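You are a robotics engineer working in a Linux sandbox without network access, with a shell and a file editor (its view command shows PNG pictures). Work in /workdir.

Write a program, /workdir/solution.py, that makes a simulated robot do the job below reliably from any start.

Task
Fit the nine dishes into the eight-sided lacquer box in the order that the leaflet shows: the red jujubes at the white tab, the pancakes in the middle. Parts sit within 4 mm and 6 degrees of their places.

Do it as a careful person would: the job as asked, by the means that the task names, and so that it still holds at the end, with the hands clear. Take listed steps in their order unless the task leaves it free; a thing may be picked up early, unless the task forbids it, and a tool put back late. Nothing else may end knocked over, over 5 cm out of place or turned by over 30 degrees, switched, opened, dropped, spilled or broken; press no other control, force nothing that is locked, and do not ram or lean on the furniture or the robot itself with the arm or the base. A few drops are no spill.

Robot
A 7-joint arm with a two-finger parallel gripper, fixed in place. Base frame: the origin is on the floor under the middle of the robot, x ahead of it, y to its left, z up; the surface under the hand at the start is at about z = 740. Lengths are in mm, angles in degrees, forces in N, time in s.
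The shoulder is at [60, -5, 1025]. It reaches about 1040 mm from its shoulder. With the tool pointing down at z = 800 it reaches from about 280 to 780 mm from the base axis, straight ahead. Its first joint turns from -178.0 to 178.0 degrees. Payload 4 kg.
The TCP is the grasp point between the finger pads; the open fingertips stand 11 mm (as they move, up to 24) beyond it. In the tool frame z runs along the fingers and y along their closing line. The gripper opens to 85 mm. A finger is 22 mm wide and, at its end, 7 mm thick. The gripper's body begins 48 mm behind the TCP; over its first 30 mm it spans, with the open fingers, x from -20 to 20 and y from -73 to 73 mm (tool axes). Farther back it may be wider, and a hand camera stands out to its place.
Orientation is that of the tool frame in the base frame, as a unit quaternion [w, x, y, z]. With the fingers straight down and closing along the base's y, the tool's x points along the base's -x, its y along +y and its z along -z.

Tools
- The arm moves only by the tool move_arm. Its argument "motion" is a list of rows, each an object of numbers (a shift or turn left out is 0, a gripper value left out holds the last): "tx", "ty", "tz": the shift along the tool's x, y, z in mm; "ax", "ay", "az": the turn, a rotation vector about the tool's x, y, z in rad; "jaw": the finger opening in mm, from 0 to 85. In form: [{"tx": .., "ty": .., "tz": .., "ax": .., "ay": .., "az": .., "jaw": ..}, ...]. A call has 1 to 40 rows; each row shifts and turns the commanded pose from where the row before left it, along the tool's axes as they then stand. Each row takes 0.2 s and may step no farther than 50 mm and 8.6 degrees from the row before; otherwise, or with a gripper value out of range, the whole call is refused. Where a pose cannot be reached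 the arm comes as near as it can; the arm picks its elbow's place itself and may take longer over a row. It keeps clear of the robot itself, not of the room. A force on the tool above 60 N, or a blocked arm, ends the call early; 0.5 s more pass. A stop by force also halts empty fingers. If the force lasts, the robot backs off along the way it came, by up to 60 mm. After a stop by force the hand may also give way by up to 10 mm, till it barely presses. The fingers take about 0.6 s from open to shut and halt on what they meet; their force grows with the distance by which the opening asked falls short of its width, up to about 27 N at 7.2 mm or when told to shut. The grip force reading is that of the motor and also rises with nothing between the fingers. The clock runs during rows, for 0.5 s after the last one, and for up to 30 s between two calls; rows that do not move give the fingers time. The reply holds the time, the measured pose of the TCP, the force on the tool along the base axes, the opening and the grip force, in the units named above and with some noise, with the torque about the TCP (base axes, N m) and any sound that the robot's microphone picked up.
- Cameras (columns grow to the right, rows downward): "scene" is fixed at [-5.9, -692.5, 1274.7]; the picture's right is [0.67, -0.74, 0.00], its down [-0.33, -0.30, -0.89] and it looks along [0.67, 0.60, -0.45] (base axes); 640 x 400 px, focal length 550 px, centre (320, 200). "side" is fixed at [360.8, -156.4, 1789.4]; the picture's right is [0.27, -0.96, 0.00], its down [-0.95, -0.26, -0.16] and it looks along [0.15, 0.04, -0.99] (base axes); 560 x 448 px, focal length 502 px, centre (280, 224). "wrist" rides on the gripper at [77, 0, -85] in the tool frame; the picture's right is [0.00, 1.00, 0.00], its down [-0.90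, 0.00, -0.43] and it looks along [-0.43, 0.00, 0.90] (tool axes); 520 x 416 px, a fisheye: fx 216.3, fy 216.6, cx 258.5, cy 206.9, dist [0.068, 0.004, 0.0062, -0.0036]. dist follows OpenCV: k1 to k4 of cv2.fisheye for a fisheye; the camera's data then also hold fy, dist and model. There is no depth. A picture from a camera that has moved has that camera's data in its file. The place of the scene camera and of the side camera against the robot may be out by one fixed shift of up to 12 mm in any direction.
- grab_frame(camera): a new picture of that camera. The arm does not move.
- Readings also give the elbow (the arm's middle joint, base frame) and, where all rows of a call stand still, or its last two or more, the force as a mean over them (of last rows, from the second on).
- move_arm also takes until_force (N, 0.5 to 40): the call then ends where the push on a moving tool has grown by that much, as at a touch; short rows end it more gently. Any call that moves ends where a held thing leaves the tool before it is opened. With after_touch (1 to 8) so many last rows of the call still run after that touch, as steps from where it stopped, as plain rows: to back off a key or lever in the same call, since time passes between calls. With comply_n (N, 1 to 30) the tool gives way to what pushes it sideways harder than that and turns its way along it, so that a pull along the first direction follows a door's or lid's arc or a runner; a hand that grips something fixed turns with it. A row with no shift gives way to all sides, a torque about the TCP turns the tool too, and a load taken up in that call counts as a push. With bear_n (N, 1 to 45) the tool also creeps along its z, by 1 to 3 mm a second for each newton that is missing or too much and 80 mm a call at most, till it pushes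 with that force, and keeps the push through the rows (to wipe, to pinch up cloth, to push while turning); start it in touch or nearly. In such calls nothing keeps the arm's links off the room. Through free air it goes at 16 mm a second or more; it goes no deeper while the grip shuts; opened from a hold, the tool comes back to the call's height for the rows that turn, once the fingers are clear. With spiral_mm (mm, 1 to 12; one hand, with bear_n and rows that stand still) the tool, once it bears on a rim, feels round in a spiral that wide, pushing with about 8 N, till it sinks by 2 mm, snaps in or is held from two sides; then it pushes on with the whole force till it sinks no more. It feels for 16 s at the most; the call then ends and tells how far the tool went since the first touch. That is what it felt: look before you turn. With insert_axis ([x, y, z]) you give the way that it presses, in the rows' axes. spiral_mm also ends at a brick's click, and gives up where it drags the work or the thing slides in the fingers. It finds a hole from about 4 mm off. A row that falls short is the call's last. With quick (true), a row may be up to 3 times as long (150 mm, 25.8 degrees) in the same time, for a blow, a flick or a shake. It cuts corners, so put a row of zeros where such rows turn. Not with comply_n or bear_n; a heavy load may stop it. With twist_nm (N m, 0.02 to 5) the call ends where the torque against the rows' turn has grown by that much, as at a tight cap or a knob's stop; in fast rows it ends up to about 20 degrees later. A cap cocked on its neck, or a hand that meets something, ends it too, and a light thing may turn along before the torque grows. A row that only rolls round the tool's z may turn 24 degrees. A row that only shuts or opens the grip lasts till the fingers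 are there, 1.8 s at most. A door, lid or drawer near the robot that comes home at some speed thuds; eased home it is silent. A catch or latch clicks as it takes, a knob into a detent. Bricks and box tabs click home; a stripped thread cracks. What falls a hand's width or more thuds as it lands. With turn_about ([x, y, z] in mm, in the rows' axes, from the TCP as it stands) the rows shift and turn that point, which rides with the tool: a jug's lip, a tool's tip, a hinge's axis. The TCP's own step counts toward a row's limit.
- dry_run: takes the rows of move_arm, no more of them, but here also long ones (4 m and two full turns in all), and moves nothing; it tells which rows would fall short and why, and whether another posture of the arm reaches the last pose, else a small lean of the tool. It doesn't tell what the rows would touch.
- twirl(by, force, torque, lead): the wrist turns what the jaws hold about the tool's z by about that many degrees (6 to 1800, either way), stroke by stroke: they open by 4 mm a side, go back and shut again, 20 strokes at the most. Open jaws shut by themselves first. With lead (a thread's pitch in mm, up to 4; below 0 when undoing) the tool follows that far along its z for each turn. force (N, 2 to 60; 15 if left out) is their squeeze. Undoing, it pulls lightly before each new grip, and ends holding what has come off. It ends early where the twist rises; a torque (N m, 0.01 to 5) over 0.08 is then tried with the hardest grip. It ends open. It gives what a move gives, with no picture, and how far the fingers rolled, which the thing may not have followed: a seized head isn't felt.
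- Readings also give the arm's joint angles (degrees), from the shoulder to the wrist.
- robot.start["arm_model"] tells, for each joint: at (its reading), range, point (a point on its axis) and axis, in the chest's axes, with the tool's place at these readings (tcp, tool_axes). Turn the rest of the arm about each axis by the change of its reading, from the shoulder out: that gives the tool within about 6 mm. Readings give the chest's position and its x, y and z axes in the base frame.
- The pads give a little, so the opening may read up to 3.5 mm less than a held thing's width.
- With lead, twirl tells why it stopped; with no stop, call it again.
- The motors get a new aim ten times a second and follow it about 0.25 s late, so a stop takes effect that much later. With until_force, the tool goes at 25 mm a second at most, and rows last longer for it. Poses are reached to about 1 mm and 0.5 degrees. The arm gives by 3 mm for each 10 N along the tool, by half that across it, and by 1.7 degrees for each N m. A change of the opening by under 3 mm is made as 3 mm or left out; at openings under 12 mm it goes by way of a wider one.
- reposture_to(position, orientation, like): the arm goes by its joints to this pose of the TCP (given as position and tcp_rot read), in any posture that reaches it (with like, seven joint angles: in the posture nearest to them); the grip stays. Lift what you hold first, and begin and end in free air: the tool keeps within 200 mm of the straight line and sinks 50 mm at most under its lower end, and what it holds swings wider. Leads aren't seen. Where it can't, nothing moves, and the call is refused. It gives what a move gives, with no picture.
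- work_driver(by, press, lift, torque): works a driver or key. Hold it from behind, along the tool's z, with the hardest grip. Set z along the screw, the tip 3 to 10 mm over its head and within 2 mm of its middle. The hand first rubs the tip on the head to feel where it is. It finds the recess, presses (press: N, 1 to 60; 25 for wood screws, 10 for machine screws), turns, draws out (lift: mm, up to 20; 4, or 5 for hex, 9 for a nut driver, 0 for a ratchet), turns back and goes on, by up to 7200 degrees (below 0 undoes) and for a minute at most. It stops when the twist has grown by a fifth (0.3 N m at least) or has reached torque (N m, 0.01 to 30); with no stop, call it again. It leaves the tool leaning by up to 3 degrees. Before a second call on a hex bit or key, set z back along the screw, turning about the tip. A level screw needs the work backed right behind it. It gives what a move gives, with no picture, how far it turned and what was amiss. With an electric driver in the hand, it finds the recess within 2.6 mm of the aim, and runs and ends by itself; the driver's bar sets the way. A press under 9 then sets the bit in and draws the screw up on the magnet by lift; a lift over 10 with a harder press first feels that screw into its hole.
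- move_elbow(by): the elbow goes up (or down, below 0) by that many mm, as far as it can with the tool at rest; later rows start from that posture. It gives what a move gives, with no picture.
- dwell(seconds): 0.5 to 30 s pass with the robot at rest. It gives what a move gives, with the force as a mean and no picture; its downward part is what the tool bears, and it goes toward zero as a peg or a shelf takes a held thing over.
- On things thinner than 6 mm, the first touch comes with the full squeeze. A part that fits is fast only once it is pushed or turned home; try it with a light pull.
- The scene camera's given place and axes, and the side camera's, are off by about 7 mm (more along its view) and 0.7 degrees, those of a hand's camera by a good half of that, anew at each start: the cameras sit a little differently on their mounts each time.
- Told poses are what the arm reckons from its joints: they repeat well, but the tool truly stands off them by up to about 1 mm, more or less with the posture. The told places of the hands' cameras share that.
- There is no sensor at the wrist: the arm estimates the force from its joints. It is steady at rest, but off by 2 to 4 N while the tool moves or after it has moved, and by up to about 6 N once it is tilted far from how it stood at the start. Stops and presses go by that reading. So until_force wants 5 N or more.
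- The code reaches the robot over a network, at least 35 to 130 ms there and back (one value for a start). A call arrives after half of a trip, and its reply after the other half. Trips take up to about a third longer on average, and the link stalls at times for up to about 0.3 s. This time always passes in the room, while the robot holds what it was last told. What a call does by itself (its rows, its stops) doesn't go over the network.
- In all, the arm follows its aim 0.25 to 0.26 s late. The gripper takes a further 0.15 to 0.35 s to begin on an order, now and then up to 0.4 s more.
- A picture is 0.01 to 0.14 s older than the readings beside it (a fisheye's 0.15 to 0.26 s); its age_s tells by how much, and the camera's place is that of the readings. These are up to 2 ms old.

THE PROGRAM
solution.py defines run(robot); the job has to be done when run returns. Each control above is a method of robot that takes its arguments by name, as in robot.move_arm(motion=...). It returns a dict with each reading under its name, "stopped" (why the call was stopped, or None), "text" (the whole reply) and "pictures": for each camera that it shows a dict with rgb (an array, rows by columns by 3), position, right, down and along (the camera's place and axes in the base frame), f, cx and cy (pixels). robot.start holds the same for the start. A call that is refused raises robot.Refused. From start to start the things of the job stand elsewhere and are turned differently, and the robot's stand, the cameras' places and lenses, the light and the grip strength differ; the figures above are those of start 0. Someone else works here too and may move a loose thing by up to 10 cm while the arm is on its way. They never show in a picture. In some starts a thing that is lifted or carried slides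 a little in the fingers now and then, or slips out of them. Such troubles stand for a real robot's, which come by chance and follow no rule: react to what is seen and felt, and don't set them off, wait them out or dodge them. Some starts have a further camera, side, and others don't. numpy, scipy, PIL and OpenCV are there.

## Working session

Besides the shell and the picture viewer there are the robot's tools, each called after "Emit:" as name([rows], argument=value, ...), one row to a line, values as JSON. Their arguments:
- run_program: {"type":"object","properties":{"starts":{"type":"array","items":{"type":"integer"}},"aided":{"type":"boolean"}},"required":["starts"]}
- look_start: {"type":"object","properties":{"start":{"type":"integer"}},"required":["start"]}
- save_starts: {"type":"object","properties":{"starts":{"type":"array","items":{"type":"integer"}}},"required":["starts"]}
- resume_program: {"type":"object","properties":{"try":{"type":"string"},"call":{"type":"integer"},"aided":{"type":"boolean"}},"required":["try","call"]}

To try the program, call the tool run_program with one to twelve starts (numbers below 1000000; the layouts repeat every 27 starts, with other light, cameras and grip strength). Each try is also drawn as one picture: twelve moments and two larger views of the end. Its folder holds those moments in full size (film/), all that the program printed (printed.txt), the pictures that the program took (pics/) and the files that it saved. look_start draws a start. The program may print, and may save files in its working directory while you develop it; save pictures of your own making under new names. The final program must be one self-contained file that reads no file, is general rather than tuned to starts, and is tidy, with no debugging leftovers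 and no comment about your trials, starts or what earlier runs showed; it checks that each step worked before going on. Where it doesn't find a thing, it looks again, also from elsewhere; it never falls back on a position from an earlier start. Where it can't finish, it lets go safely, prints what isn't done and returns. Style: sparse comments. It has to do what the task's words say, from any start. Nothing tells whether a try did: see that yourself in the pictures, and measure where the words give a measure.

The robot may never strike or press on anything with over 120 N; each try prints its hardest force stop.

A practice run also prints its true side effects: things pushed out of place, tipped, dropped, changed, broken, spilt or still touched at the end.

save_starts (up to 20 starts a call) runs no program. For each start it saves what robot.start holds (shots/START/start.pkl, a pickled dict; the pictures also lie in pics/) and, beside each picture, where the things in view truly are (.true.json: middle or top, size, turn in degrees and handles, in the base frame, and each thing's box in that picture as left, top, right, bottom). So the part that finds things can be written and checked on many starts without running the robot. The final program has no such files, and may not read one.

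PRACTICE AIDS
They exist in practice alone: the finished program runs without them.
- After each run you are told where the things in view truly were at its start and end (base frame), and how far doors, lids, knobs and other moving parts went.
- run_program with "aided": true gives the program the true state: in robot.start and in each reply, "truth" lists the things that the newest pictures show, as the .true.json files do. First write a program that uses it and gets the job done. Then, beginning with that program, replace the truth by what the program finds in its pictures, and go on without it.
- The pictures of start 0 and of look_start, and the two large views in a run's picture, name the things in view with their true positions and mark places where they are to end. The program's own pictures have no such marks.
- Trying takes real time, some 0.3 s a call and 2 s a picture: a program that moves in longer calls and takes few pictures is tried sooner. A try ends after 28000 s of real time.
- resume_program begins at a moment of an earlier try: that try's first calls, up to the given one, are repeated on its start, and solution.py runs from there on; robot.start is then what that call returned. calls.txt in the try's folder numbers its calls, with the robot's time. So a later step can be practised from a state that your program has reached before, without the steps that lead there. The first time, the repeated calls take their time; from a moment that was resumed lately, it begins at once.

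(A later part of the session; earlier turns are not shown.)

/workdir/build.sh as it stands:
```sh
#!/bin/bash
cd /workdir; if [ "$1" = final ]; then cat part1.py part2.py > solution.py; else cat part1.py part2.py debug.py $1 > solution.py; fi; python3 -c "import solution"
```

```bash
cd /workdir; cat part2.py
```

```text
def azimuth(pos):
    return np.degrees(np.arctan2(pos[1] - SHOULDER[1], pos[0] - SHOULDER[0]))


def pointing(yaw, lean=(0, 0)):
    """The tool pointing down at this yaw, then leant by a level rotation vector (degrees)."""
    return Rotation.from_rotvec([*lean, 0], degrees=True).as_matrix() @ spin(yaw) @ np.diag([1.0, -1, -1])


def attitude(pos, rot, wrist=0.0):
    """The yaw and lean of the tool, the yaw unwrapped to suit the last joint's angle."""
    lean = unit(np.cross(-UP, rot[:, 2])) * np.degrees(np.arccos(np.clip(-rot[2, 2], -1, 1)))
    flat = Rotation.from_rotvec(-lean, degrees=True).as_matrix() @ rot
    middle = azimuth(pos) + wrist
    return np.r_[middle + wrap(np.degrees(np.arctan2(flat[1, 0], flat[0, 0])) - middle), lean[:2]]


def twist(pos, rot):
    return abs(attitude(pos, rot)[0] - azimuth(pos))


def strain(pos, rot):
    """By how much the wrist would lie outside the arm's easy reach."""
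    distance = np.linalg.norm(pos - WRIST * rot[..., 2] - SHOULDER, axis=-1)
    return np.maximum(0, np.maximum(distance - 726, 340 - distance))


def finger_room(pos, rot, opening, bodies):
    """The least distance of the fingers from the bodies, and the nearest of these."""
    half, tip = opening / 2, finger_reach(opening)
    profile = ((0, 0), (4, 0), (8, 0), (0, 10), (10, 10), (12, 22), (15, 38), (30, 44))
    points = np.array([(x, side * (half + out), tip - back)
                       for x in (-11, -5, 0, 5, 11) for side in (-1, 1) for out, back in profile]) @ rot.T + pos
    rooms = []
    for body in bodies:
        local = body.local(points)
        beside = body.shape.outside(local)
        if body.shape is BOX:
            beside = np.maximum(beside, -beside - BOX.wall + 1)
        rooms.append(np.maximum(beside, 3 * (local[:, 2] - body.shape.height)).min())
    return min(rooms), bodies[np.argmin(rooms)]


class Setback(Exception):
    """A step did not work."""


class Arm:
    def __init__(self, robot):
        self.robot, self.mount = robot, Mount()
        self.note(robot.start)

    def note(self, reply):
        w, x, y, z = reply["tcp_rot"]
        self.pos, self.rot = np.array(reply["position"], float), Rotation.from_quat([x, y, z, w]).as_matrix()
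        self.opening, self.wrist = reply["width"], reply["joint angles"][6]

    def attitude(self):
        return attitude(self.pos, self.rot, self.wrist)

    def follow(self, path, speed, jaw=None, feel=False):
        """Runs through rows of position, yaw and lean; False if it was stopped on the way."""
        path = np.array([np.r_[self.pos, self.attitude()], *path])
        steps = np.diff(path, axis=0)
        ticks = np.maximum(np.linalg.norm(steps[:, :3], axis=1) / (0.2 * speed),
                           np.linalg.norm(steps[:, 3:], axis=1) / 7.5)
        ticks = np.r_[0, np.cumsum(ticks + 1e-6)]
        rows, pos, rot = [], self.pos, self.rot
        for tick in np.linspace(0, ticks[-1], int(np.ceil(ticks[-1])) + 1)[1:]:
            aim = np.array([np.interp(tick, ticks, column) for column in path.T])
            turned = pointing(aim[3], aim[4:])
            step = np.r_[(aim[:3] - pos) @ rot, Rotation.from_matrix(rot.T @ turned).as_rotvec()]
            rows.append(dict(zip(("tx", "ty", "tz", "ax", "ay", "az"), step.tolist())))
            pos, rot = aim[:3], turned
        if jaw is not None:
            rows[0]["jaw"] = float(jaw)
        rows += [{"tx": 0.0}] * (0 if feel else 2)
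        for first in range(0, len(rows), 40):
            reply = self.robot.move_arm(motion=rows[first:first + 40], **({"until_force": 7} if feel else {}))
            self.note(reply)
            if reply["stopped"]:
                return False
        return True

    def go(self, pos, rot, speed=200, jaw=None, feel=False):
        return self.follow([np.r_[pos, attitude(pos, rot)]], speed, jaw, feel)

    def slide(self, shift, speed=100, feel=False):
        return self.follow([np.r_[self.pos + shift, self.attitude()]], speed, feel=feel)

    def travel(self, pos, rot, jaw=None):
        """Takes the empty hand to a pose, above everything on the table."""
        if self.pos[2] < TABLE + 90:
            self.slide(UP * (TABLE + 100 - self.pos[2]))
        if not self.go(pos, rot, jaw=jaw):
            raise Setback("the arm was stopped on its way")

    def jaws(self, opening):
        self.note(self.robot.move_arm(motion=[{"jaw": float(opening)}, {"tx": 0.0}, {"tx": 0.0}]))

    def look(self):
        picture = self.robot.grab_frame(camera="wrist")["pictures"]["wrist"]
        return View(picture, self.pos, self.rot, self.opening, self.mount)

    def look_at(self, target, distance, yaw=0.0, sideways=0.0, forward=0.0):
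        """A picture of the target, with the tool leant forward as far as reach asks."""
        heading = azimuth(target)
        for lean in np.arange(forward, 46, 3):
            rot = pointing(heading + yaw, (spin(heading) @ [sideways, -lean, 0])[:2])
            pos = target - rot @ [55, 0, distance]
            if not strain(pos, rot):
                break
        self.travel(pos, rot, jaw=85)
        return self.look()


class Job:
    def __init__(self, robot):
        self.arm = Arm(robot)
        self.first = View(robot.start["pictures"]["wrist"], self.arm.pos, self.arm.rot, self.arm.opening,
                          self.arm.mount)
        self.box = None
        self.dishes = {}
        self.seated = set()
        self.colours = {name: np.array(colour) for name, colour in FOODS.items()}
        self.overview = []
        self.grip = None

    def bodies(self, but=None):
        return [self.box] + [dish for name, dish in self.dishes.items() if name != but]

    def place(self, name):
        if name == "pancake":
            return Body(DRUM, self.box.world(BOX_FLOOR * UP), self.box.rot)
        turn = spin(45 * list(FOODS).index(name))
        return Body(WEDGE, self.box.world(turn @ [0, -RING, BOX_FLOOR]), self.box.rot @ turn)

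    def around_box(self, ahead, left, z=TABLE + 30):
        """A point given from the box's middle, as the robot faces it."""
        return spin(azimuth(self.box.pos)) @ [ahead, left, 0] + [*self.box.pos[:2], z]

    # Finding things

    def spot_box(self, view):
        """The red-floored octagon that fits the view best, if any does."""
        best, least = None, 0.6
        for box in candidates(view, BOX, TABLE + BOX.height, view.eye, 600, 6):
            share = fit([view], [box], [], (8, 8, 6, 0.5, 0.5, 5))
            if share > least:
                best, least = box, share
        return best and Body(BOX, [*best.pos[:2], TABLE], spin(best.yaw))

    def find_box(self):
        """Finds the box and its tab, and the camera's true seat by views from all round."""
        box = self.spot_box(self.first)
        for heading in (0, -45, 45, -90, 90, -20, 20, None):
            if box:
                side = np.sign(self.arm.wrist) or 1
                views = [self.arm.look_at(box.top, distance, side * yaw, sideways, forward)
                         for distance, yaw, sideways, forward in ((150, 140, 0, 0), (80, 90, 0, 0), (120, 45, 20, 0),
                                                                  (110, 0, 0, 22), (80, -45, 0, 0), (120, -90, -20, 0))]
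                self.arm.mount.__init__()
                for view in views:
                    view.update()
                closer = self.spot_box(views[0])
                if closer and calibrate(views, [closer], self.arm.mount) > 0.7 and face_tab(views, closer):
                    self.box = closer
                    return views
            if heading is not None:
                box = self.spot_box(self.arm.look_at(spin(heading) @ [560, 0, TABLE], 260))
        raise Setback("the box is not to be seen")

    def identify(self, views):
        """Notes where the loose dishes in the views are; returns their names."""
        names = [name for name in FOODS if name not in self.seated]
        known = [self.box] + [self.dishes[name] for name in self.seated]
        found = [(share, dish, food_colour(facing(views, dish), dish, known)) for share, dish in find_dishes(views, known)]
        found = [item for item in found if item[2] is not None]
        costs = np.zeros((len(names), len(found) + len(names)))
        for i, name in enumerate(names):
            for j, (share, dish, colour) in enumerate(found):
                unlike = np.linalg.norm((colour - self.colours[name]) / (0.35, 0.15, 0.15))
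                stayed = name in self.dishes and gap(dish, self.dishes[name]) < 10
                misfit = (dish.shape is DRUM) != (name == "pancake")
                costs[i, j] = unlike + 10 * (0.5 - share) - 2 * stayed + 100 * misfit
        matches = {names[i]: found[j] for i, j in zip(*linear_sum_assignment(costs)) if costs[i, j] < 0}
        for name, (_, dish, colour) in matches.items():
            if name not in self.dishes:
                self.colours[name] = colour
            self.dishes[name] = dish
        return set(matches)

    def survey(self, wanted, ahead=-20):
        views = [self.arm.look_at(self.around_box(ahead, left), 190) for left in (-310, -150, 150, 310)]
        return views, wanted <= self.identify(views)

    def prepare(self):
        views = self.find_box()
        bare = np.array([self.around_box(-150, left, TABLE) for left in range(-60, 61, 10)])
        self.wood = np.median(np.concatenate([view.colours(bare)[view.sees(bare)] for view in views]), 0)
        for name in FOODS:
            self.colours[name] += 0.8 * (self.wood - WOOD) * (0, 1, 1)
        for ahead in (-20, -120, 60):
            more, _ = self.survey(set(FOODS), ahead)
            self.overview += more
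            if len(self.dishes) == len(FOODS):
                break
        self.overview += views
        calibrate(self.overview, self.bodies(), self.arm.mount, (3, 2, 1.5, 1.5))

    def search(self, name):
        """Looks for a dish round its last place, then over the whole table."""
        if name in self.dishes:
            last = np.r_[self.dishes[name].pos[:2], TABLE + 35]
            across = spin(azimuth(last)) @ [0, 70, 0]
            if name in self.identify([self.arm.look_at(last + side * across, 160) for side in (-1, 1)]):
                return
        if not any(self.survey({name}, ahead)[1] for ahead in (-20, -140, 60)):
            raise Setback("it is not to be seen")

    def track_box(self, view, others):
        """Follows small shifts of the box, taken together with the dishes in it."""
        box = self.box.copy()
        group = [box] + [self.dishes[name].copy() for name in self.seated]
        share = fit([view], group, others, (2, 2, 0.3, 0.05, 0.05, 1), (4, 3, 2, 1.5))
        if share > 0.45:
            self.set_box(box)
        return share > 0.45

    def set_box(self, box):
        self.box = Body(BOX, [*box.pos[:2], TABLE], spin(box.yaw))
        self.dishes.update({name: self.place(name) for name in self.seated})

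    def lies_right(self, name, views):
        place, others = self.place(name), self.bodies(but=name)
        share, dish = seek(views, place, others, 6, 7.5, (3, 3, 0.5, 0.1, 0.1, 6))
        colour = food_colour(views, place, others)
        return (share > 0.33 and gap(dish, place) < 3.5 and abs(wrap(dish.yaw - place.yaw)) < 5.5
                and colour is not None and np.linalg.norm((colour - self.colours[name])[1:]) < 0.4)

    def inspect(self):
        """Finds the box anew and checks every dish in it."""
        for ahead in (0, -90):
            views = [self.arm.look_at(self.around_box(ahead, left), 130) for left in (-70, 70)]
            if all(self.track_box(view, []) for view in views):
                break
            box = self.spot_box(self.arm.look_at(self.around_box(ahead, 0), 220))
            if box:
                views = [self.arm.look_at(box.top, 130, yaw) for yaw in (-70, 70)]
                if fit(views, [box], [], (8, 8, 0.3, 0.05, 0.05, 4)) > 0.4 and face_tab(views, box):
                    self.set_box(box)
                    break
        else:
            raise Setback("the box is not to be seen")
        self.seated = {name for name in self.seated if self.lies_right(name, views)}

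    # Handling

    def held(self):
        return Body(self.grip.shape, self.arm.pos + self.arm.rot @ self.grip.pos, self.arm.rot @ self.grip.rot)

    def hand_for(self, pos, rot):
        """The tool's pose that brings the held dish to this pose."""
        tool = rot @ self.grip.rot.T
        return pos - tool @ self.grip.pos, tool

    def plan_grasp(self, name):
        """The easiest grasp on two parallel faces: pose, opening, and the dish's pose in the tool."""
        dish, place, others = self.dishes[name], self.place(name), self.bodies(but=name)
        shape = dish.shape
        width, depth = 2 * shape.offsets[0], 15 if shape is WEDGE else 12
        pivot, reach = (shape.height - depth / 2) * UP, finger_reach(width) - depth / 2
        options = []
        for flip in range(0, 360, 180 if shape is WEDGE else 45):
            for pitch in range(-40, 41, 5):
                seat = pointing(flip) @ Rotation.from_euler("y", pitch, degrees=True).as_matrix()
                grip = Body(shape, reach * UP - seat.T @ pivot, seat.T)
                for roll in range(-14, 15, 2):
                    rot = dish.rot @ Rotation.from_rotvec(roll * spin(flip)[:, 0], degrees=True).as_matrix() @ seat
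                    pos = dish.world(pivot) - reach * rot[:, 2]
                    if strain(pos, rot) or strain(pos + 25 * UP, rot) or (pos + rot @ CAMERA)[2] < TABLE + 95:
                        continue
                    twists = [twist(pos, rot)] + [twist(place.pos, place.rot @ seat)] * (shape is WEDGE)
                    awkward = max(max(twists) - 150, 0) / 10 + sum(twists) / 1000
                    options.append(((pitch / 10) ** 2 + (roll / 3) ** 2 + awkward, pos, rot, grip))
        if not options:
            raise Setback("it lies out of reach")
        plans = []
        for cost, pos, rot, grip in sorted(options, key=lambda option: option[0])[:40]:
            for slack in (18, 13, 9, 6):
                room = min(finger_room(pos, rot, width + slack, others)[0], slack / 2)
                plans.append((cost + 10 * max(4 - room, 0) - room / 10, room, pos, rot, width + slack, grip))
        return min(plans, key=lambda plan: plan[0])[1:]

    def sight(self, name):
        """Measures a dish by two close views, ending above it; False if it isn't where it was."""
        _, pos, rot, opening, _ = self.plan_grasp(name)
        above = pos - 65 * rot[:, 2]
        aside = min((above + side * 70 * rot[:, 1] + 25 * UP for side in (-1, 1)),
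                    key=lambda point: np.linalg.norm(point - SHOULDER))
        views = []
        for point in (aside, above):
            self.arm.travel(point, rot, jaw=opening)
            views.append(self.arm.look())
        others = self.bodies(but=name)
        share, dish = seek(views, self.dishes[name], others, 8, 15, (4, 4, 4, 3, 3, 6))
        if min(fit([view], [dish.copy()], others, [0.3] * 6, (2, 1.5)) for view in views) < 0.4 or share < 0.5:
            return False
        if dish.tilt < 3:
            dish.rot = spin(dish.yaw)
            fit(views, [dish], others, (2, 2, 2, 0.05, 0.05, 2), (2, 1.5))
        fit(views[1:], [dish], others, (1, 1, 0.1, 0.05, 0.05, 1), (2, 1.5))
        self.dishes[name] = dish
        return True

    def pick(self, name):
        if name not in self.dishes or not self.sight(name):
            self.search(name)
            if not self.sight(name):
                raise Setback("it could not be measured")
        room, pos, rot, opening, grip = self.plan_grasp(name)
        if room < 0.5:
            raise Setback("the fingers have no room")
        back = 28 * rot[:, 2]
        self.arm.go(pos - back, rot, 100, jaw=opening)
        if np.linalg.norm(self.arm.pos - pos + back) > 4 or not self.arm.go(pos, rot, 25, feel=True):
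            self.arm.slide(-back)
            raise Setback("the fingers did not get round it")
        if np.linalg.norm(self.arm.pos - pos) > 0.7:
            self.arm.go(pos, rot, 25)
        self.arm.jaws(0)
        if abs(self.arm.opening - 2 * grip.shape.offsets[0]) > 3:
            self.let_go(opening)
            raise Setback("the grip missed")
        self.grip = grip
        self.arm.slide(24 * UP, 60)
        if not self.see_hold(name, self.arm.look()):
            self.arm.slide(-28 * UP, 20, feel=True)
            self.let_go(opening)
            raise Setback("it sat badly in the fingers")

    def check_hold(self, name):
        self.dishes[name] = self.held()
        if self.arm.opening < 2 * self.grip.shape.offsets[0] - 4:
            self.grip = None
            raise Setback("it slipped out")

    def see_hold(self, name, view):
        """Measures how the dish sits in the fingers."""
        self.check_hold(name)
        dish, rot = self.held(), self.arm.rot
        shifts = np.array([x * rot[:, 0] - z * UP for x in range(-4, 5) for z in range(-4, 15)])
        dish.pos += shifts[agreement([view], dish, [], shifts).argmax()]
        if fit([view], [dish], [], (1.5, 0.3, 3, 0.2, 1, 0.2), (3, 2, 1.5, 1.5), rot) < 0.4:
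            return False
        self.grip = Body(dish.shape, (dish.pos - self.arm.pos) @ rot, rot.T @ dish.rot)
        return True

    def let_go(self, opening):
        self.arm.jaws(opening)
        self.grip = None
        self.arm.slide(-50 * self.arm.rot[:, 2])

    def carry(self, name, pos, rot):
        """Takes the held dish to a pose, low, and round rather than over the other things."""
        start, shape = self.held().pos, self.grip.shape
        t = np.linspace(0, 1, 41)[:, None]
        attitudes = self.arm.attitude() * (1 - t) + attitude(*self.hand_for(pos, rot)) * t
        tools = np.array([pointing(row[0], row[1:]) for row in attitudes])
        pulls = [0 * UP] + [spin(angle)[:, 0] * size for angle in range(0, 360, 45) for size in (120, 260)]
        curves = np.array([start * (1 - t) ** 3 + 3 * (start + a) * t * (1 - t) ** 2
                           + 3 * (pos + b) * t ** 2 * (1 - t) + pos * t ** 3 for a in pulls for b in pulls]) * (1, 1, 0)
        foot = np.r_[shape.points[shape.kinds == BASE][::3], np.c_[shape.outline, 0 * shape.offsets]]
        feet = curves[:, :, None] + np.einsum("tij,pj->tpi", tools @ self.grip.rot, foot)
        heights = np.full(curves.shape[:2], TRAY_RIM)
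        for body in self.bodies(but=name):
            over = body.shape.outside((feet - body.top) @ spin(body.yaw)).min(-1) < 12
            top = body.top[2] + body.shape.radius * np.sin(np.radians(body.tilt))
            heights = np.where(over, np.maximum(heights, top), heights)
        lengths = np.linalg.norm(np.diff(curves, axis=1, prepend=curves[:, :1]), axis=2)
        hands = curves + (heights + HEADROOM)[..., None] * UP - tools @ self.grip.pos
        depth = curves @ spin(azimuth(self.box.pos))[:, 0]
        astray = np.maximum(depth - depth[0, [0, -1]].max() - 5, 0) + strain(hands, tools)
        best = ((lengths * (1 + (heights - TRAY_RIM) / 4)).sum(1) + 30 * astray.sum(1)).argmin()
        need = heights[best] + HEADROOM
        need[[0, -1]] = np.maximum(need[[0, -1]], (start[2], pos[2]))
        along = np.cumsum(lengths[best])
        height = (need - 0.7 * np.maximum(abs(along[:, None] - along) - 12, 0)).max(1)
        path = np.c_[curves[best] + height[:, None] * UP - tools @ self.grip.pos, attitudes]
        arrived = height[0] < start[2] + 4 or self.arm.follow(path[:1], 80)
        arrived = arrived and self.arm.follow(path, 130)
        self.check_hold(name)
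        if not arrived:
            raise Setback("the arm was stopped on its way")

    def steer(self, name, pos, rot, speed):
        """Moves the held dish gently; False if it touched something."""
        free = self.arm.go(*self.hand_for(pos, rot), speed, feel=True)
        self.check_hold(name)
        return free

    def free_spot(self, name):
        """A flat, bare spot near the held dish, where it can be taken from straight above."""
        dish, others = self.held(), self.bodies(but=name)
        rot = spin(dish.yaw)
        disc = np.mgrid[-56:57:4, -56:57:4, 0:1].reshape(3, -1).T
        disc = disc[np.linalg.norm(disc, axis=1) < 58]
        spots = [self.around_box(ahead, left, TRAY) for ahead in range(-240, 21, 20) for left in range(-360, 361, 20)]
        for spot in sorted(spots, key=lambda spot: np.linalg.norm((spot - dish.pos)[:2])):
            if strain(*self.hand_for(spot + 20 * UP, rot)) or strain(spot + 110 * UP, pointing(0)):
                continue
            if any(np.linalg.norm((spot - body.pos)[:2]) < body.shape.radius + 75 for body in others):
                continue
            views = [view for view in self.overview if unit(view.eye - spot)[2] > 0.75 and view.sees(spot + disc).all()]
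            if views and np.median([self.roughness(view, spot + disc) for view in views]) < 1:
                return spot, rot
        raise Setback("there is no free spot to set it down")

    def roughness(self, view, points):
        """Below 1 where the points show plain table or tray."""
        edges = np.hypot(*(view.sample(slope, view.project(points))[:, 1] for slope in view.slopes))
        return max(np.percentile(edges, 99) / 0.45, abs(np.median(view.colours(points)[:, 0]) - self.wood[0]) / 0.7)

    def set_aside(self, name):
        spot, rot = self.free_spot(name)
        self.carry(name, spot + 20 * UP, rot)
        self.steer(name, spot - 12 * UP, rot, 15)
        self.dishes[name].pos[2] = min(self.dishes[name].pos[2], TRAY)
        self.let_go(self.arm.opening + 14)

    def goal(self, name):
        """The held dish's place, the pancakes turned the shortest way."""
        place = self.place(name)
        if place.shape is DRUM:
            turn = azimuth(place.pos) - azimuth(self.arm.pos) + self.held().yaw
            place.rot = spin(turn + wrap(place.yaw - turn, 45))
        return place

    def can_seat(self, name):
        goal = self.goal(name)
        pos, rot = self.hand_for(goal.pos, goal.rot)
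        inside = [self.box] + [self.dishes[other] for other in self.seated]
        return rot[2, 2] < -0.99 and finger_room(pos, rot, self.arm.opening + 2, inside)[0] > 0

    def seat(self, name):
        """Lowers the held dish into its place: a wedge first outward of it, where its sides have play."""
        above = WEDGE.height + HEADROOM
        goal = self.goal(name)
        self.carry(name, goal.pos + above * UP, goal.rot)
        for nudge in ((0, 0), (0, 1), (1.5, 0), (-1.5, 0), (0, -1.5)):
            view = self.arm.look()
            self.see_hold(name, view)
            if not self.track_box(view, [self.held()]):
                raise Setback("the box is not where it was")
            goal = self.goal(name)
            stages = ((-4, above), (-4, 21), (1.2, 21), (1.2, 5)) if goal.shape is WEDGE else ((0, above), (0, 26), (0, 5))
            if all(self.steer(name, goal.world([nudge[0], inward + nudge[1], z]), goal.rot, 20) for inward, z in stages):
                if self.steer(name, goal.pos + 3 * UP, goal.rot, 10):
                    self.steer(name, goal.pos - 7 * UP, goal.rot, 10)
            if abs(self.held().pos[2] - goal.pos[2]) > 3:
                self.see_hold(name, self.arm.look())
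            if abs(self.held().pos[2] - goal.pos[2]) <= 3:
                self.let_go(self.arm.opening + 8)
                return
            self.arm.slide((goal.pos[2] + above - self.held().pos[2]) * UP, 50)
        raise Setback("it does not go down into its place")

    def fit_in(self, name):
        self.pick(name)
        if not self.can_seat(name):
            self.set_aside(name)
            return
        self.seat(name)
        self.seated.add(name)
        self.dishes[name] = self.place(name)
        self.arm.slide(35 * UP)
        view = self.arm.look()
        if not (self.track_box(view, []) and self.lies_right(name, [view])):
            self.inspect()

    def recover(self, name):
        near_box = np.linalg.norm((self.arm.pos - self.box.pos)[:2]) < 160
        if self.grip:
            self.set_aside(name)
        if near_box:
            self.inspect()

    def work(self):
        self.prepare()
        tries = dict.fromkeys(FOODS, 0)
        while True:
            if len(self.seated) == len(FOODS):
                self.inspect()
            name = next((name for name in FOODS if name not in self.seated), None)
            if name is None:
                return
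            tries[name] += 1
            if tries[name] > 14:
                raise Setback(f"the {name} dish would not go in")
            try:
                self.fit_in(name)
            except Setback as setback:
                print(f"{name}: {setback}")
                self.recover(name)

    def withdraw(self):
        if self.grip:
            self.arm.slide((TABLE - 5 - self.held().pos[2]) * UP, 15, feel=True)
            self.let_go(self.arm.opening + 8)
        self.arm.slide(max(TABLE + 180 - self.arm.pos[2], 0) * UP)


def run(robot):
    job = Job(robot)
    try:
        job.work()
    except (Setback, robot.Refused) as reason:
        print(f"Stopped: {reason}")
    job.withdraw()
    missing = [name for name in FOODS if name not in job.seated]
    print("Not in the box: " + ", ".join(missing) if missing else "All nine dishes are in the box.")
```

```bash
cd /workdir; cat debug.py; cat dev.py; cat mont.py; cat geo.py; ls runs
```

```text
import pickle as _pk, time as _tm
np.set_printoptions(precision=1, suppress=True, linewidth=220)
_S = {'n': 0, 'job': None, 't': 0, 'truth': {}}
def _b(b): return 'None' if b is None else f"{b.pos} y{b.yaw:.1f} t{b.tilt:.1f}"
def _wrap(cls, fn, show):
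    f = getattr(cls, fn)
    def g(self, *a, **k):
        r = f(self, *a, **k); show(self, r, *a, **k); return r
    setattr(cls, fn, g)
def _note(self, r, reply):
    _S['t'] = reply['time_s']; _S['reply'] = reply
    for t in reply.get('truth') or []: _S['truth'][t['name']] = t
_wrap(Arm, 'note', _note)
def _follow(self, r, path, speed, jaw=None, feel=False):
    e = np.r_[self.pos, self.attitude()] - path[-1]; R = _S['reply']
    print(f"   mv t{_S['t']:.0f} {np.array(path[-1])} err{e} F{np.array(R['wrist_force'])} w{R['width']} j{np.round(R['joint angles']).astype(int)[[2,3,6]]}", 'feel' * feel, (R['stopped'] or '')[:70], *[l for l in R['text'].split('\n') if 'sound' in l.lower()])
_wrap(Arm, 'follow', _follow)
_wrap(Arm, 'jaws', lambda s, r, o: print('   jaws', round(o), s.opening, _S['reply']['grasp_force']))
def _look(self, v):
    _S['n'] += 1; v.n = _S['n']; j = _S['job']; print('   look', _S['n'])
    _pk.dump(dict(cam=v.picture, pos=v.tool_pos, rot=v.tool_rot, opening=v.opening, mount=(self.mount.offset.copy(), self.mount.bleed), truth=dict(_S['truth']),
                  box=j.box and (j.box.pos, j.box.rot), dishes={k: (d.pos, d.rot) for k, d in j.dishes.items()}, seated=set(j.seated), colours=dict(j.colours)), open(f"v_{_S['n']:03d}.pkl", 'wb'))
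_wrap(Arm, 'look', _look)
_wrap(Job, '__init__', lambda s, r, robot: _S.update(job=s))
_wrap(Job, 'prepare', lambda s, r: print('PREP', s.arm.mount.offset[:3], np.degrees(s.arm.mount.offset[3:]).round(2).tolist(), round(s.arm.mount.bleed, 2), 'box', _b(s.box), 'wood', s.wood.astype(float).round(2).tolist()))
_wrap(Job, 'identify', lambda s, r, v: print('IDENT', [x.n for x in v], *[f"\n      {k} {_b(s.dishes[k])} {s.colours[k].astype(float).round(2).tolist()}" for k in FOODS if k in r]))
_wrap(Job, 'sight', lambda s, r, n: print('SIGHT', n, r, _b(s.dishes[n])))
_wrap(Job, 'plan_grasp', lambda s, r, n: print('  plan', n, 'room', round(r[0], 1), r[1], attitude(r[1], r[2]), 'tw', round(twist(r[1], r[2])), 'open', r[3]))
_wrap(Job, 'see_hold', lambda s, r, n, v: print('HOLD', n, r, s.grip.pos, round(float(np.degrees(np.arcsin(s.grip.rot[0, 2]))), 1), 'at', _b(s.held())))
_wrap(Job, 'track_box', lambda s, r, v, o: print('BOX', r, _b(s.box)))
_wrap(Job, 'lies_right', lambda s, r, n, v: print('LIES', n, r))
_wrap(Job, 'can_seat', lambda s, r, n: print('CAN', n, r))
_wrap(Job, 'free_spot', lambda s, r, n: print('SPOT', n, r[0]))
_wrap(Job, 'inspect', lambda s, r: print('INSPECT', len(s.seated)))
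_fit, _seek, _fd, _cal, _tab, _fc = fit, seek, find_dishes, calibrate, face_tab, food_colour
def fit(*a, **k):
    r = _fit(*a, **k)
    if not _S.get('q'): print(f'     fit {r:.2f}', _b(a[1][0]))
    return r
def seek(*a):
    q = _S.get('q'); _S['q'] = 1; r = _seek(*a); _S['q'] = q
    if not q: print(f'     seek {r[0]:.2f} d', a[1].local(r[1].pos), f'{wrap(r[1].yaw - a[1].yaw):.1f} tilt {r[1].tilt:.1f}')
    return r
def find_dishes(*a, **k):
    _S['q'] = 1; t = _tm.time(); r = _fd(*a, **k); _S['q'] = 0
    print('  found', round(_tm.time() - t), 's', [(round(float(s), 2), 'WD'[d.shape is DRUM], *d.pos.round().astype(int).tolist()) for s, d in r]); return r
def calibrate(*a):
    r = _cal(*a); print('  cal', round(r, 2)); return r
def food_colour(*a):
    r = _fc(*a); print('     col', None if r is None else r.astype(float).round(2).tolist()); return r
_run = run
def run(robot):
    import traceback
    try: _run(robot)
    except Exception: print('CRASH', traceback.format_exc())
    T = _S['truth']
    if T:
        if _S['job'].box is not None:
            _S['job'].arm.look_at(_S['job'].box.top, 150); _S['job'].arm.slide(UP)
        t = T['eight-sided lacquer box']; R = spin(t['yaw']); c = np.array(t['centre']) + R @ [0, 8, 0]; E = []
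        for k, n in enumerate(FOODS):
            d = T[n + ' dish']; Q = R @ spin(45 * k); p = c + Q @ [0, -59 * (k < 8), 15 if k < 8 else 22]
            E.append((np.linalg.norm(d['centre'] - p), abs(wrap(d['yaw'] - t['yaw'] - 45 * k, 360 if k < 8 else 45)), d['tilt']))
        E = np.array(E); print('RESULT', 'OK' if E[:, 0].max() < 3.5 and E[:, 1:].max() < 5 else 'FAIL', E.max(0), E[:, 0])
    print('END', _S['t'], _S['n']); print(' ' * 1700, '.')
import pickle,glob,sys,time
from mont import mont
exec(open('part1.py').read())
def qR(q): return Rotation.from_quat([q[1],q[2],q[3],q[0]]).as_matrix()
def recs(d):
    return [pickle.load(open(f,'rb')) for f in sorted(glob.glob(d+'/rec_*.pkl'))]
def mkview(r,m):
    s=r['state']; return View(r['cam'],np.array(s['position']),qR(s['tcp_rot']),s['width'],m)
def tbodies(T):
    out={}
    for n in FOODS:
        t=T.get(n+' dish')
        if t:
            sh=DRUM if n=='pancake' else WEDGE
            out[n]=Body(sh,[*t['centre'][:2],t['centre'][2]-sh.height/2],spin(t['yaw']))
    t=T['eight-sided lacquer box']; a=np.radians(t['yaw'])
    out['box']=Body(BOX,[*(np.array(t['centre'][:2])+8*np.array([-np.sin(a),np.cos(a)])),740],spin(t['yaw']))
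    return out
def draw(v,B,S=2,crop=None,gam=.7):
    im=np.ascontiguousarray((255*(v.rgb[...,::-1]/255)**gam).astype(np.uint8))
    im=cv2.resize(im,None,fx=S,fy=S,interpolation=cv2.INTER_CUBIC)
    mk=cv2.resize(v.mask,None,fx=S,fy=S,interpolation=cv2.INTER_NEAREST)
    cv2.drawContours(im,cv2.findContours(mk,cv2.RETR_LIST,cv2.CHAIN_APPROX_NONE)[0],-1,(255,128,0),1)
    B=list(B)
    for b in B:
        f=outline(v,b,[o for o in B if o is not b])
        if f is None: continue
        for k,p,n in zip(f[1],f[2],f[3]):
            q=(p+.5)*S-.5
            cv2.circle(im,(int(q[0]*16),int(q[1]*16)),14,[(0,255,0),(0,255,0),(0,255,0),(255,255,0),(255,255,0),(255,0,255)][k],-1,cv2.LINE_AA,4)
    if crop is not None:
        c=v.project(crop[0]); h=crop[1]; im=cv2.getRectSubPix(im,(2*h*S,2*h*S),(float(c[0]*S),float(c[1]*S)))
    return im
DIRS=sorted(glob.glob('runs/006_*'))+['runs/005_start25']
import cv2, numpy as np, sys
def mont(files, cols, out, scale=1.0, labels=None):
    ims=[cv2.imread(f) if isinstance(f,str) else f for f in files]
    ims=[cv2.resize(i,None,fx=scale,fy=scale,interpolation=cv2.INTER_AREA if scale<1 else cv2.INTER_CUBIC) for i in ims]
    h=max(i.shape[0] for i in ims); w=max(i.shape[1] for i in ims)
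    rows=(len(ims)+cols-1)//cols
    M=np.zeros((rows*h,cols*w,3),np.uint8)
    for k,i in enumerate(ims):
        r,c=divmod(k,cols); M[r*h:r*h+i.shape[0],c*w:c*w+i.shape[1]]=i
        if labels: cv2.putText(M,str(labels[k]),(c*w+4,r*h+18),cv2.FONT_HERSHEY_SIMPLEX,0.6,(0,255,0),2)
    cv2.imwrite(out,M)
import numpy as np, cv2, json, pickle
def project(cam,P):
    P=np.asarray(P,float); d=P-np.asarray(cam['position'])
    x=d@np.asarray(cam['right']); y=d@np.asarray(cam['down']); z=d@np.asarray(cam['along'])
    if cam.get('model')=='fisheye':
        r=np.hypot(x,y)+1e-12; th=np.arctan2(r,z); k=cam['dist']; t2=th*th
        td=th*(1+t2*(k[0]+t2*(k[1]+t2*(k[2]+t2*k[3]))))
        return np.stack([cam['f']*td*x/r+cam['cx'],cam['fy']*td*y/r+cam['cy']],-1)
    return np.stack([cam['f']*x/z+cam['cx'],cam['f']*y/z+cam['cy']],-1)
def load(i):
    d=pickle.load(open(f'shots/{i}/start.pkl','rb')); T={}
    for c in d['pictures']:
        for t in json.load(open(f'shots/{i}/pics/000_{c}.true.json'))['things']: T[t['name']]=t
    return d,T
def ortho(cam,c,z,half,res,rgb=None):
    n=int(2*half/res); g=(np.arange(n)-n/2+.5)*res
    X,Y=np.meshgrid(-g,-g,indexing='ij')
    P=np.stack([X+c[0],Y+c[1],np.full_like(X,z)],-1)
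    uv=project(cam,P).astype(np.float32)
    return cv2.remap(cam['rgb'] if rgb is None else rgb,uv[...,0],uv[...,1],cv2.INTER_CUBIC)
003_start21
004_start27
005_start25
006_start10
006_start11
006_start19
006_start20
006_start21
006_start22
006_start24
006_start8
007_start11
007_start20
008_start35
009_start35
```

```bash
cd /workdir; ./build.sh
```

```text
(no output)
```

Emit:
run_program(starts=[0,2,13,21], aided=true)

```text
start 0: the program ran to its end; ended at 489 s after 341 calls; force stops 0; side effects: none; picture: runs/010_start0/film.png
truly, at the start (base frame, mm): eight-sided lacquer box middle [630.0, -43.0, 753.0], turned -90.0 degrees; jujube dish middle [690.0, -238.0, 760.0], turned -169.0 degrees; chestnut dish middle [672.0, 139.0, 760.0], turned -128.0 degrees; sesame sweet dish middle [536.0, 146.0, 760.0], turned -13.0 degrees; pine nut dish middle [530.0, -242.0, 760.0], turned 71.0 degrees; ginkgo nut dish middle [709.0, 231.0, 760.0], turned -92.0 degrees; persimmon dish middle [534.0, -411.0, 760.0], turned -99.0 degrees; walnut dish middle [668.0, -421.0, 760.0], turned -142.0 degrees; rice puff dish middle [542.0, 262.0, 760.0], turned 77.0 degrees; pancake dish middle [612.0, -325.0, 767.0], turned -79.0 degrees; grey feast tray middle [612.0, -325.0, 746.0], turned -89.0 degrees
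truly, at the end (base frame, mm): eight-sided lacquer box middle [630.0, -43.0, 753.0], turned -90.0 degrees; jujube dish middle [578.0, -43.0, 768.0], turned -90.0 degrees; chestnut dish middle [595.0, -84.0, 768.0], turned -46.0 degrees; sesame sweet dish middle [637.0, -102.0, 768.0], turned 0.0 degrees; pine nut dish middle [679.0, -86.0, 768.0], turned 45.0 degrees; ginkgo nut dish middle [697.0, -43.0, 768.0], turned 89.0 degrees; persimmon dish middle [680.0, -2.0, 768.0], turned 134.0 degrees; walnut dish middle [640.0, 16.0, 768.0], turned 179.0 degrees; rice puff dish middle [597.0, 0.0, 768.0], turned -136.0 degrees; pancake dish middle [638.0, -44.0, 775.0], turned -46.0 degrees; platter leaflet middle [872.0, -50.0, 873.0], turned -89.0 degrees; cream feast tray middle [607.0, 200.0, 746.0], turned -93.0 degrees; grey feast tray middle [612.0, -325.0, 746.0], turned -89.0 degrees
.1] 0.2 tilt 0.0
     col [5.21, 0.3, 1.13]
LIES chestnut True
     seek 0.88 d [-0.3  0.1  0. ] -0.2 tilt 0.0
     col [4.28, 0.18, 0.14]
LIES sesame sweet True
     seek 0.69 d [0.3 0.4 0.5] 0.0 tilt 0.0
     col [5.55, 0.01, 0.11]
LIES pancake True
INSPECT 7
Stopped: the jujube dish would not go in
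   mv t486 [587.1  24.1 920.    2.9  -0.1  -0.1] err[ 0.1 -0.1  1.2  0.   0.   0. ] F[-0.4 -0.4 -0.2] w85.3 j[-31  80 -16]  
Not in the box: jujube, rice puff
   mv t488 [582.8 -39.1 916.   -4.3   0.   -0. ] err[-0.7  0.1 -0.8 -0.2  0.3 -0.1] F[-1.1 -0.6  0.1] w85.3 j[-29  81 -15]  
   look 115
   mv t489 [582.1 -39.  916.2  -4.5   0.3  -0.1] err[ 0.9 -0.5  0.1 -0.   0.   0. ] F[-0.7  0.  -0.8] w85.3 j[-29  81 -15]  
RESULT OK [2. 1. 0.] [1.  1.5 1.  1.5 0.  0.8 2.  1.5 1. ]
END 489.2 115
                                                                                                                                                                                                                                                                                                                                                                                                                                                                                                                                                                                                                                                                                                                                                                                                                                                                                                                                                                                                                                                                                                                                                                                                                                                                                                                                                                                                                                                                                                                                                                                                                                                                                                                                                                     .

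start 2: the program ran to its end; ended at 349 s after 250 calls; force stops 0; side effects: none; picture: runs/010_start2/film.png
truly, at the start (base frame, mm): eight-sided lacquer box middle [448.0, -510.0, 753.0], turned -140.0 degrees; jujube dish middle [333.0, -708.0, 760.0], turned 135.0 degrees; chestnut dish middle [621.0, -410.0, 760.0], turned -168.0 degrees; sesame sweet dish middle [523.0, -316.0, 760.0], turned -53.0 degrees; pine nut dish middle [241.0, -578.0, 760.0], turned 15.0 degrees; ginkgo nut dish middle [740.0, -343.0, 760.0], turned 168.0 degrees; persimmon dish middle [102.0, -676.0, 760.0], turned -155.0 degrees; walnut dish middle [194.0, -807.0, 760.0], turned -130.0 degrees; rice puff dish middle [603.0, -232.0, 760.0], turned 37.0 degrees; pancake dish middle [217.0, -692.0, 767.0], turned -135.0 degrees; cream feast tray middle [612.0, -321.0, 746.0], turned -133.0 degrees
truly, at the end (base frame, mm): eight-sided lacquer box middle [448.0, -509.0, 753.0], turned -140.0 degrees; jujube dish middle [414.0, -471.0, 768.0], turned -140.0 degrees; chestnut dish middle [394.0, -511.0, 768.0], turned -94.0 degrees; sesame sweet dish middle [408.0, -554.0, 768.0], turned -49.0 degrees; pine nut dish middle [449.0, -574.0, 768.0], turned -4.0 degrees; ginkgo nut dish middle [491.0, -561.0, 768.0], turned 41.0 degrees; persimmon dish middle [512.0, -520.0, 768.0], turned 86.0 degrees; walnut dish middle [498.0, -477.0, 768.0], turned 131.0 degrees; rice puff dish middle [458.0, -456.0, 768.0], turned 175.0 degrees; pancake dish middle [452.0, -516.0, 775.0], turned -94.0 degrees; platter leaflet middle [622.0, -678.0, 873.0], turned -135.0 degrees; cream feast tray middle [612.0, -321.0, 746.0], turned -133.0 degrees; grey feast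 tray middle [217.0, -692.0, 746.0], turned -145.0 degrees
seek 0.63 d [ 0.2 -0.8  0.1] -0.3 tilt 0.0
     col [5.05, -0.39, 0.93]
LIES ginkgo nut True
     seek 0.63 d [ 0.2 -0.1  0.5] -0.1 tilt 0.0
     col [5.56, 0.0, 0.05]
LIES pancake True
     seek 0.86 d [ 0.1 -0.2  0. ] -0.0 tilt 0.0
     col [4.18, 0.06, 0.02]
LIES sesame sweet True
INSPECT 9
   mv t347 [ 470.7 -432.3  920.   -46.5    0.    -0. ] err[-0.2 -0.1  0.6  0.   0.   0. ] F[-0.6  0.2 -1. ] w85.2 j[-1 63  0]  
All nine dishes are in the box.
   mv t348 [ 419.8 -470.8  916.   -52.6    0.    -0. ] err[ 0.  -0.1 -0.5 -0.   0.1 -0.3] F[ 1.9 -0.4  0.7] w85.2 j[ 1 64  1]  
   look 64
   mv t349 [ 419.8 -470.9  916.5  -52.6    0.1   -0.3] err[ 0.1  0.  -0.1  0.   0.   0. ] F[ 1.3 -0.6  0.5] w85.2 j[ 1 64  1]  
RESULT OK [1.6 1.  0. ] [1.6 1.1 0.9 1.  0.7 0.3 0.4 0.5 1.4]
END 349.4 64
                                                                                                                                                                                                                                                                                                                                                                                                                                                                                                                                                                                                                                                                                                                                                                                                                                                                                                                                                                                                                                                                                                                                                                                                                                                                                                                                                                                                                                                                                                                                                                                                        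                                                                                                                                                             .

start 13: the program ran to its end; ended at 498 s after 366 calls; force stops 0; side effects: none; picture: runs/010_start13/film.png
truly, at the start (base frame, mm): eight-sided lacquer box middle [523.0, -438.0, 753.0], turned -137.0 degrees; jujube dish middle [418.0, -625.0, 760.0], turned 136.0 degrees; chestnut dish middle [682.0, -333.0, 760.0], turned -170.0 degrees; sesame sweet dish middle [586.0, -237.0, 760.0], turned -55.0 degrees; pine nut dish middle [323.0, -496.0, 760.0], turned 16.0 degrees; ginkgo nut dish middle [773.0, -278.0, 760.0], turned -79.0 degrees; persimmon dish middle [186.0, -597.0, 760.0], turned -154.0 degrees; walnut dish middle [270.0, -738.0, 760.0], turned 171.0 degrees; rice puff dish middle [668.0, -155.0, 760.0], turned 35.0 degrees; pancake dish middle [302.0, -611.0, 767.0], turned -134.0 degrees
truly, at the end (base frame, mm): eight-sided lacquer box middle [522.0, -438.0, 753.0], turned -136.0 degrees; jujube dish middle [487.0, -401.0, 768.0], turned -137.0 degrees; chestnut dish middle [469.0, -443.0, 768.0], turned -91.0 degrees; sesame sweet dish middle [485.0, -484.0, 768.0], turned -46.0 degrees; pine nut dish middle [527.0, -503.0, 768.0], turned -1.0 degrees; ginkgo nut dish middle [569.0, -487.0, 768.0], turned 44.0 degrees; persimmon dish middle [587.0, -446.0, 768.0], turned 89.0 degrees; walnut dish middle [571.0, -403.0, 768.0], turned 134.0 degrees; rice puff dish middle [530.0, -385.0, 768.0], turned 179.0 degrees; pancake dish middle [528.0, -444.0, 775.0], turned -91.0 degrees; platter leaflet middle [693.0, -608.0, 873.0], turned -135.0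 degrees; cream feast tray middle [675.0, -244.0, 746.0], turned -135.0 degrees; grey feast tray middle [302.0, -611.0, 746.0], turned -144.0 degrees
0.0
     col [5.27, 0.23, 1.0]
LIES chestnut True
     seek 0.80 d [-0.8 -0.3 -0. ] -0.5 tilt 0.0
     col [4.31, 0.11, 0.05]
LIES sesame sweet True
     seek 0.69 d [-1.1 -0.6  0.1] -0.4 tilt 0.0
     col [4.43, 0.42, 0.41]
LIES walnut True
INSPECT 8
Stopped: the jujube dish would not go in
   mv t495 [ 532.3 -360.4  920.   -37.4   -0.3   -0. ] err[ 0.5  0.5  0.1  0.   0.1 -0.1] F[-0.6 -0.6 -0.5] w85.2 j[-29  63 -14]  
Not in the box: jujube
   mv t496 [ 488.7 -406.5  916.   -43.5    0.    -0. ] err[ 0.2 -0.9  0.2  0.   0.1  0.2] F[-0.4 -1.1 -0.9] w85.2 j[-29  63 -14]  
   look 120
   mv t498 [ 488.9 -407.4  917.2  -43.4    0.1    0.2] err[ 0.1 -0.1  0.2 -0.   0.   0. ] F[-0.5 -0.9 -1.1] w85.2 j[-29  63 -13]  
RESULT OK [1.4 1.  0. ] [0.5 0.5 0.7 0.5 0.9 1.3 1.  1.4 0.5]
END 497.6 120
                                                                                                                                                                                                                                                                                                                                                                                                                                                                                                                                                                                                                                                                                                                                                                                                                                                                                                                                                                                                                                                                                                                                                                                                                                                                                                                                                                                                                                                                                                             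                                                                                                                                                                                                                                                        .

start 21: the program ran to its end; ended at 359 s after 250 calls; force stops 0; side effects: none; picture: runs/010_start21/film.png
truly, at the start (base frame, mm): eight-sided lacquer box middle [626.0, 47.0, 753.0], turned 89.0 degrees; jujube dish middle [682.0, -154.0, 760.0], turned -171.0 degrees; chestnut dish middle [668.0, 247.0, 760.0], turned -125.0 degrees; sesame sweet dish middle [532.0, 247.0, 760.0], turned -10.0 degrees; pine nut dish middle [522.0, -150.0, 760.0], turned 69.0 degrees; ginkgo nut dish middle [668.0, 363.0, 760.0], turned -70.0 degrees; persimmon dish middle [518.0, -320.0, 760.0], turned -101.0 degrees; walnut dish middle [644.0, -330.0, 760.0], turned -12.0 degrees; rice puff dish middle [532.0, 363.0, 760.0], turned 80.0 degrees; pancake dish middle [600.0, -237.0, 767.0], turned -81.0 degrees; cream feast tray middle [600.0, 305.0, 746.0], turned -90.0 degrees
truly, at the end (base frame, mm): eight-sided lacquer box middle [626.0, 49.0, 753.0], turned 89.0 degrees; jujube dish middle [678.0, 48.0, 768.0], turned 89.0 degrees; chestnut dish middle [660.0, 90.0, 768.0], turned 135.0 degrees; sesame sweet dish middle [618.0, 108.0, 768.0], turned 179.0 degrees; pine nut dish middle [577.0, 91.0, 768.0], turned -135.0 degrees; ginkgo nut dish middle [559.0, 50.0, 768.0], turned -91.0 degrees; persimmon dish middle [576.0, 7.0, 768.0], turned -46.0 degrees; walnut dish middle [618.0, -10.0, 768.0], turned -1.0 degrees; rice puff dish middle [659.0, 6.0, 768.0], turned 45.0 degrees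; pancake dish middle [618.0, 49.0, 775.0], turned -46.0 degrees; platter leaflet middle [858.0, 130.0, 873.0], turned -89.0 degrees; cream feast tray middle [600.0, 305.0, 746.0], turned -90.0 degrees; grey feast tray middle [600.0, -237.0, 746.0], turned -91.0 degrees
LIES persimmon True
     seek 0.81 d [ 1. -0. -0.] -0.3 tilt 0.0
     col [4.26, 0.12, 0.1]
LIES sesame sweet True
     seek 0.77 d [-0.3  0.5  0.2] 0.9 tilt 0.0
     col [5.03, 0.41, -0.08]
LIES rice puff True
     seek 0.73 d [-0.7 -0.1  0. ] -0.0 tilt 0.0
     col [5.01, -0.31, 0.96]
LIES ginkgo nut True
INSPECT 9
   mv t356 [558.4 107.3 920.   12.3   0.   -0.1] err[ 0.4 -0.1  0.8  0.   0.   0. ] F[ 0.2 -0.9  0.1] w85.2 j[16 85  8]  
All nine dishes are in the box.
   mv t358 [563.5  44.7 916.    5.1   0.   -0. ] err[-0.7 -0.2 -1.1  0.3  0.2  0.4] F[-0.8  0.9  1.2] w85.2 j[18 86 10]  
   look 67
   mv t359 [562.8  44.5 915.9   5.4   0.2   0.4] err[0.  0.2 0.3 0.  0.  0. ] F[-0.8  0.5  0.9] w85.2 j[18 86 10]  
RESULT OK [1.2 1.  0. ] [1.  0.5 1.  0.6 0.2 1.2 1.  0.7 0.1]
END 359.0 67
                                                                                                                                                                                                                                                                                                                                                                                                                                                                                                                                                                                                                                                                                                                                                                                                                                                                                                                                                                                                                                                                                                                                                                                                                                                                                                                                                                                    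                                                                                                                                                                                                                                                                                                                                                                                 .
```

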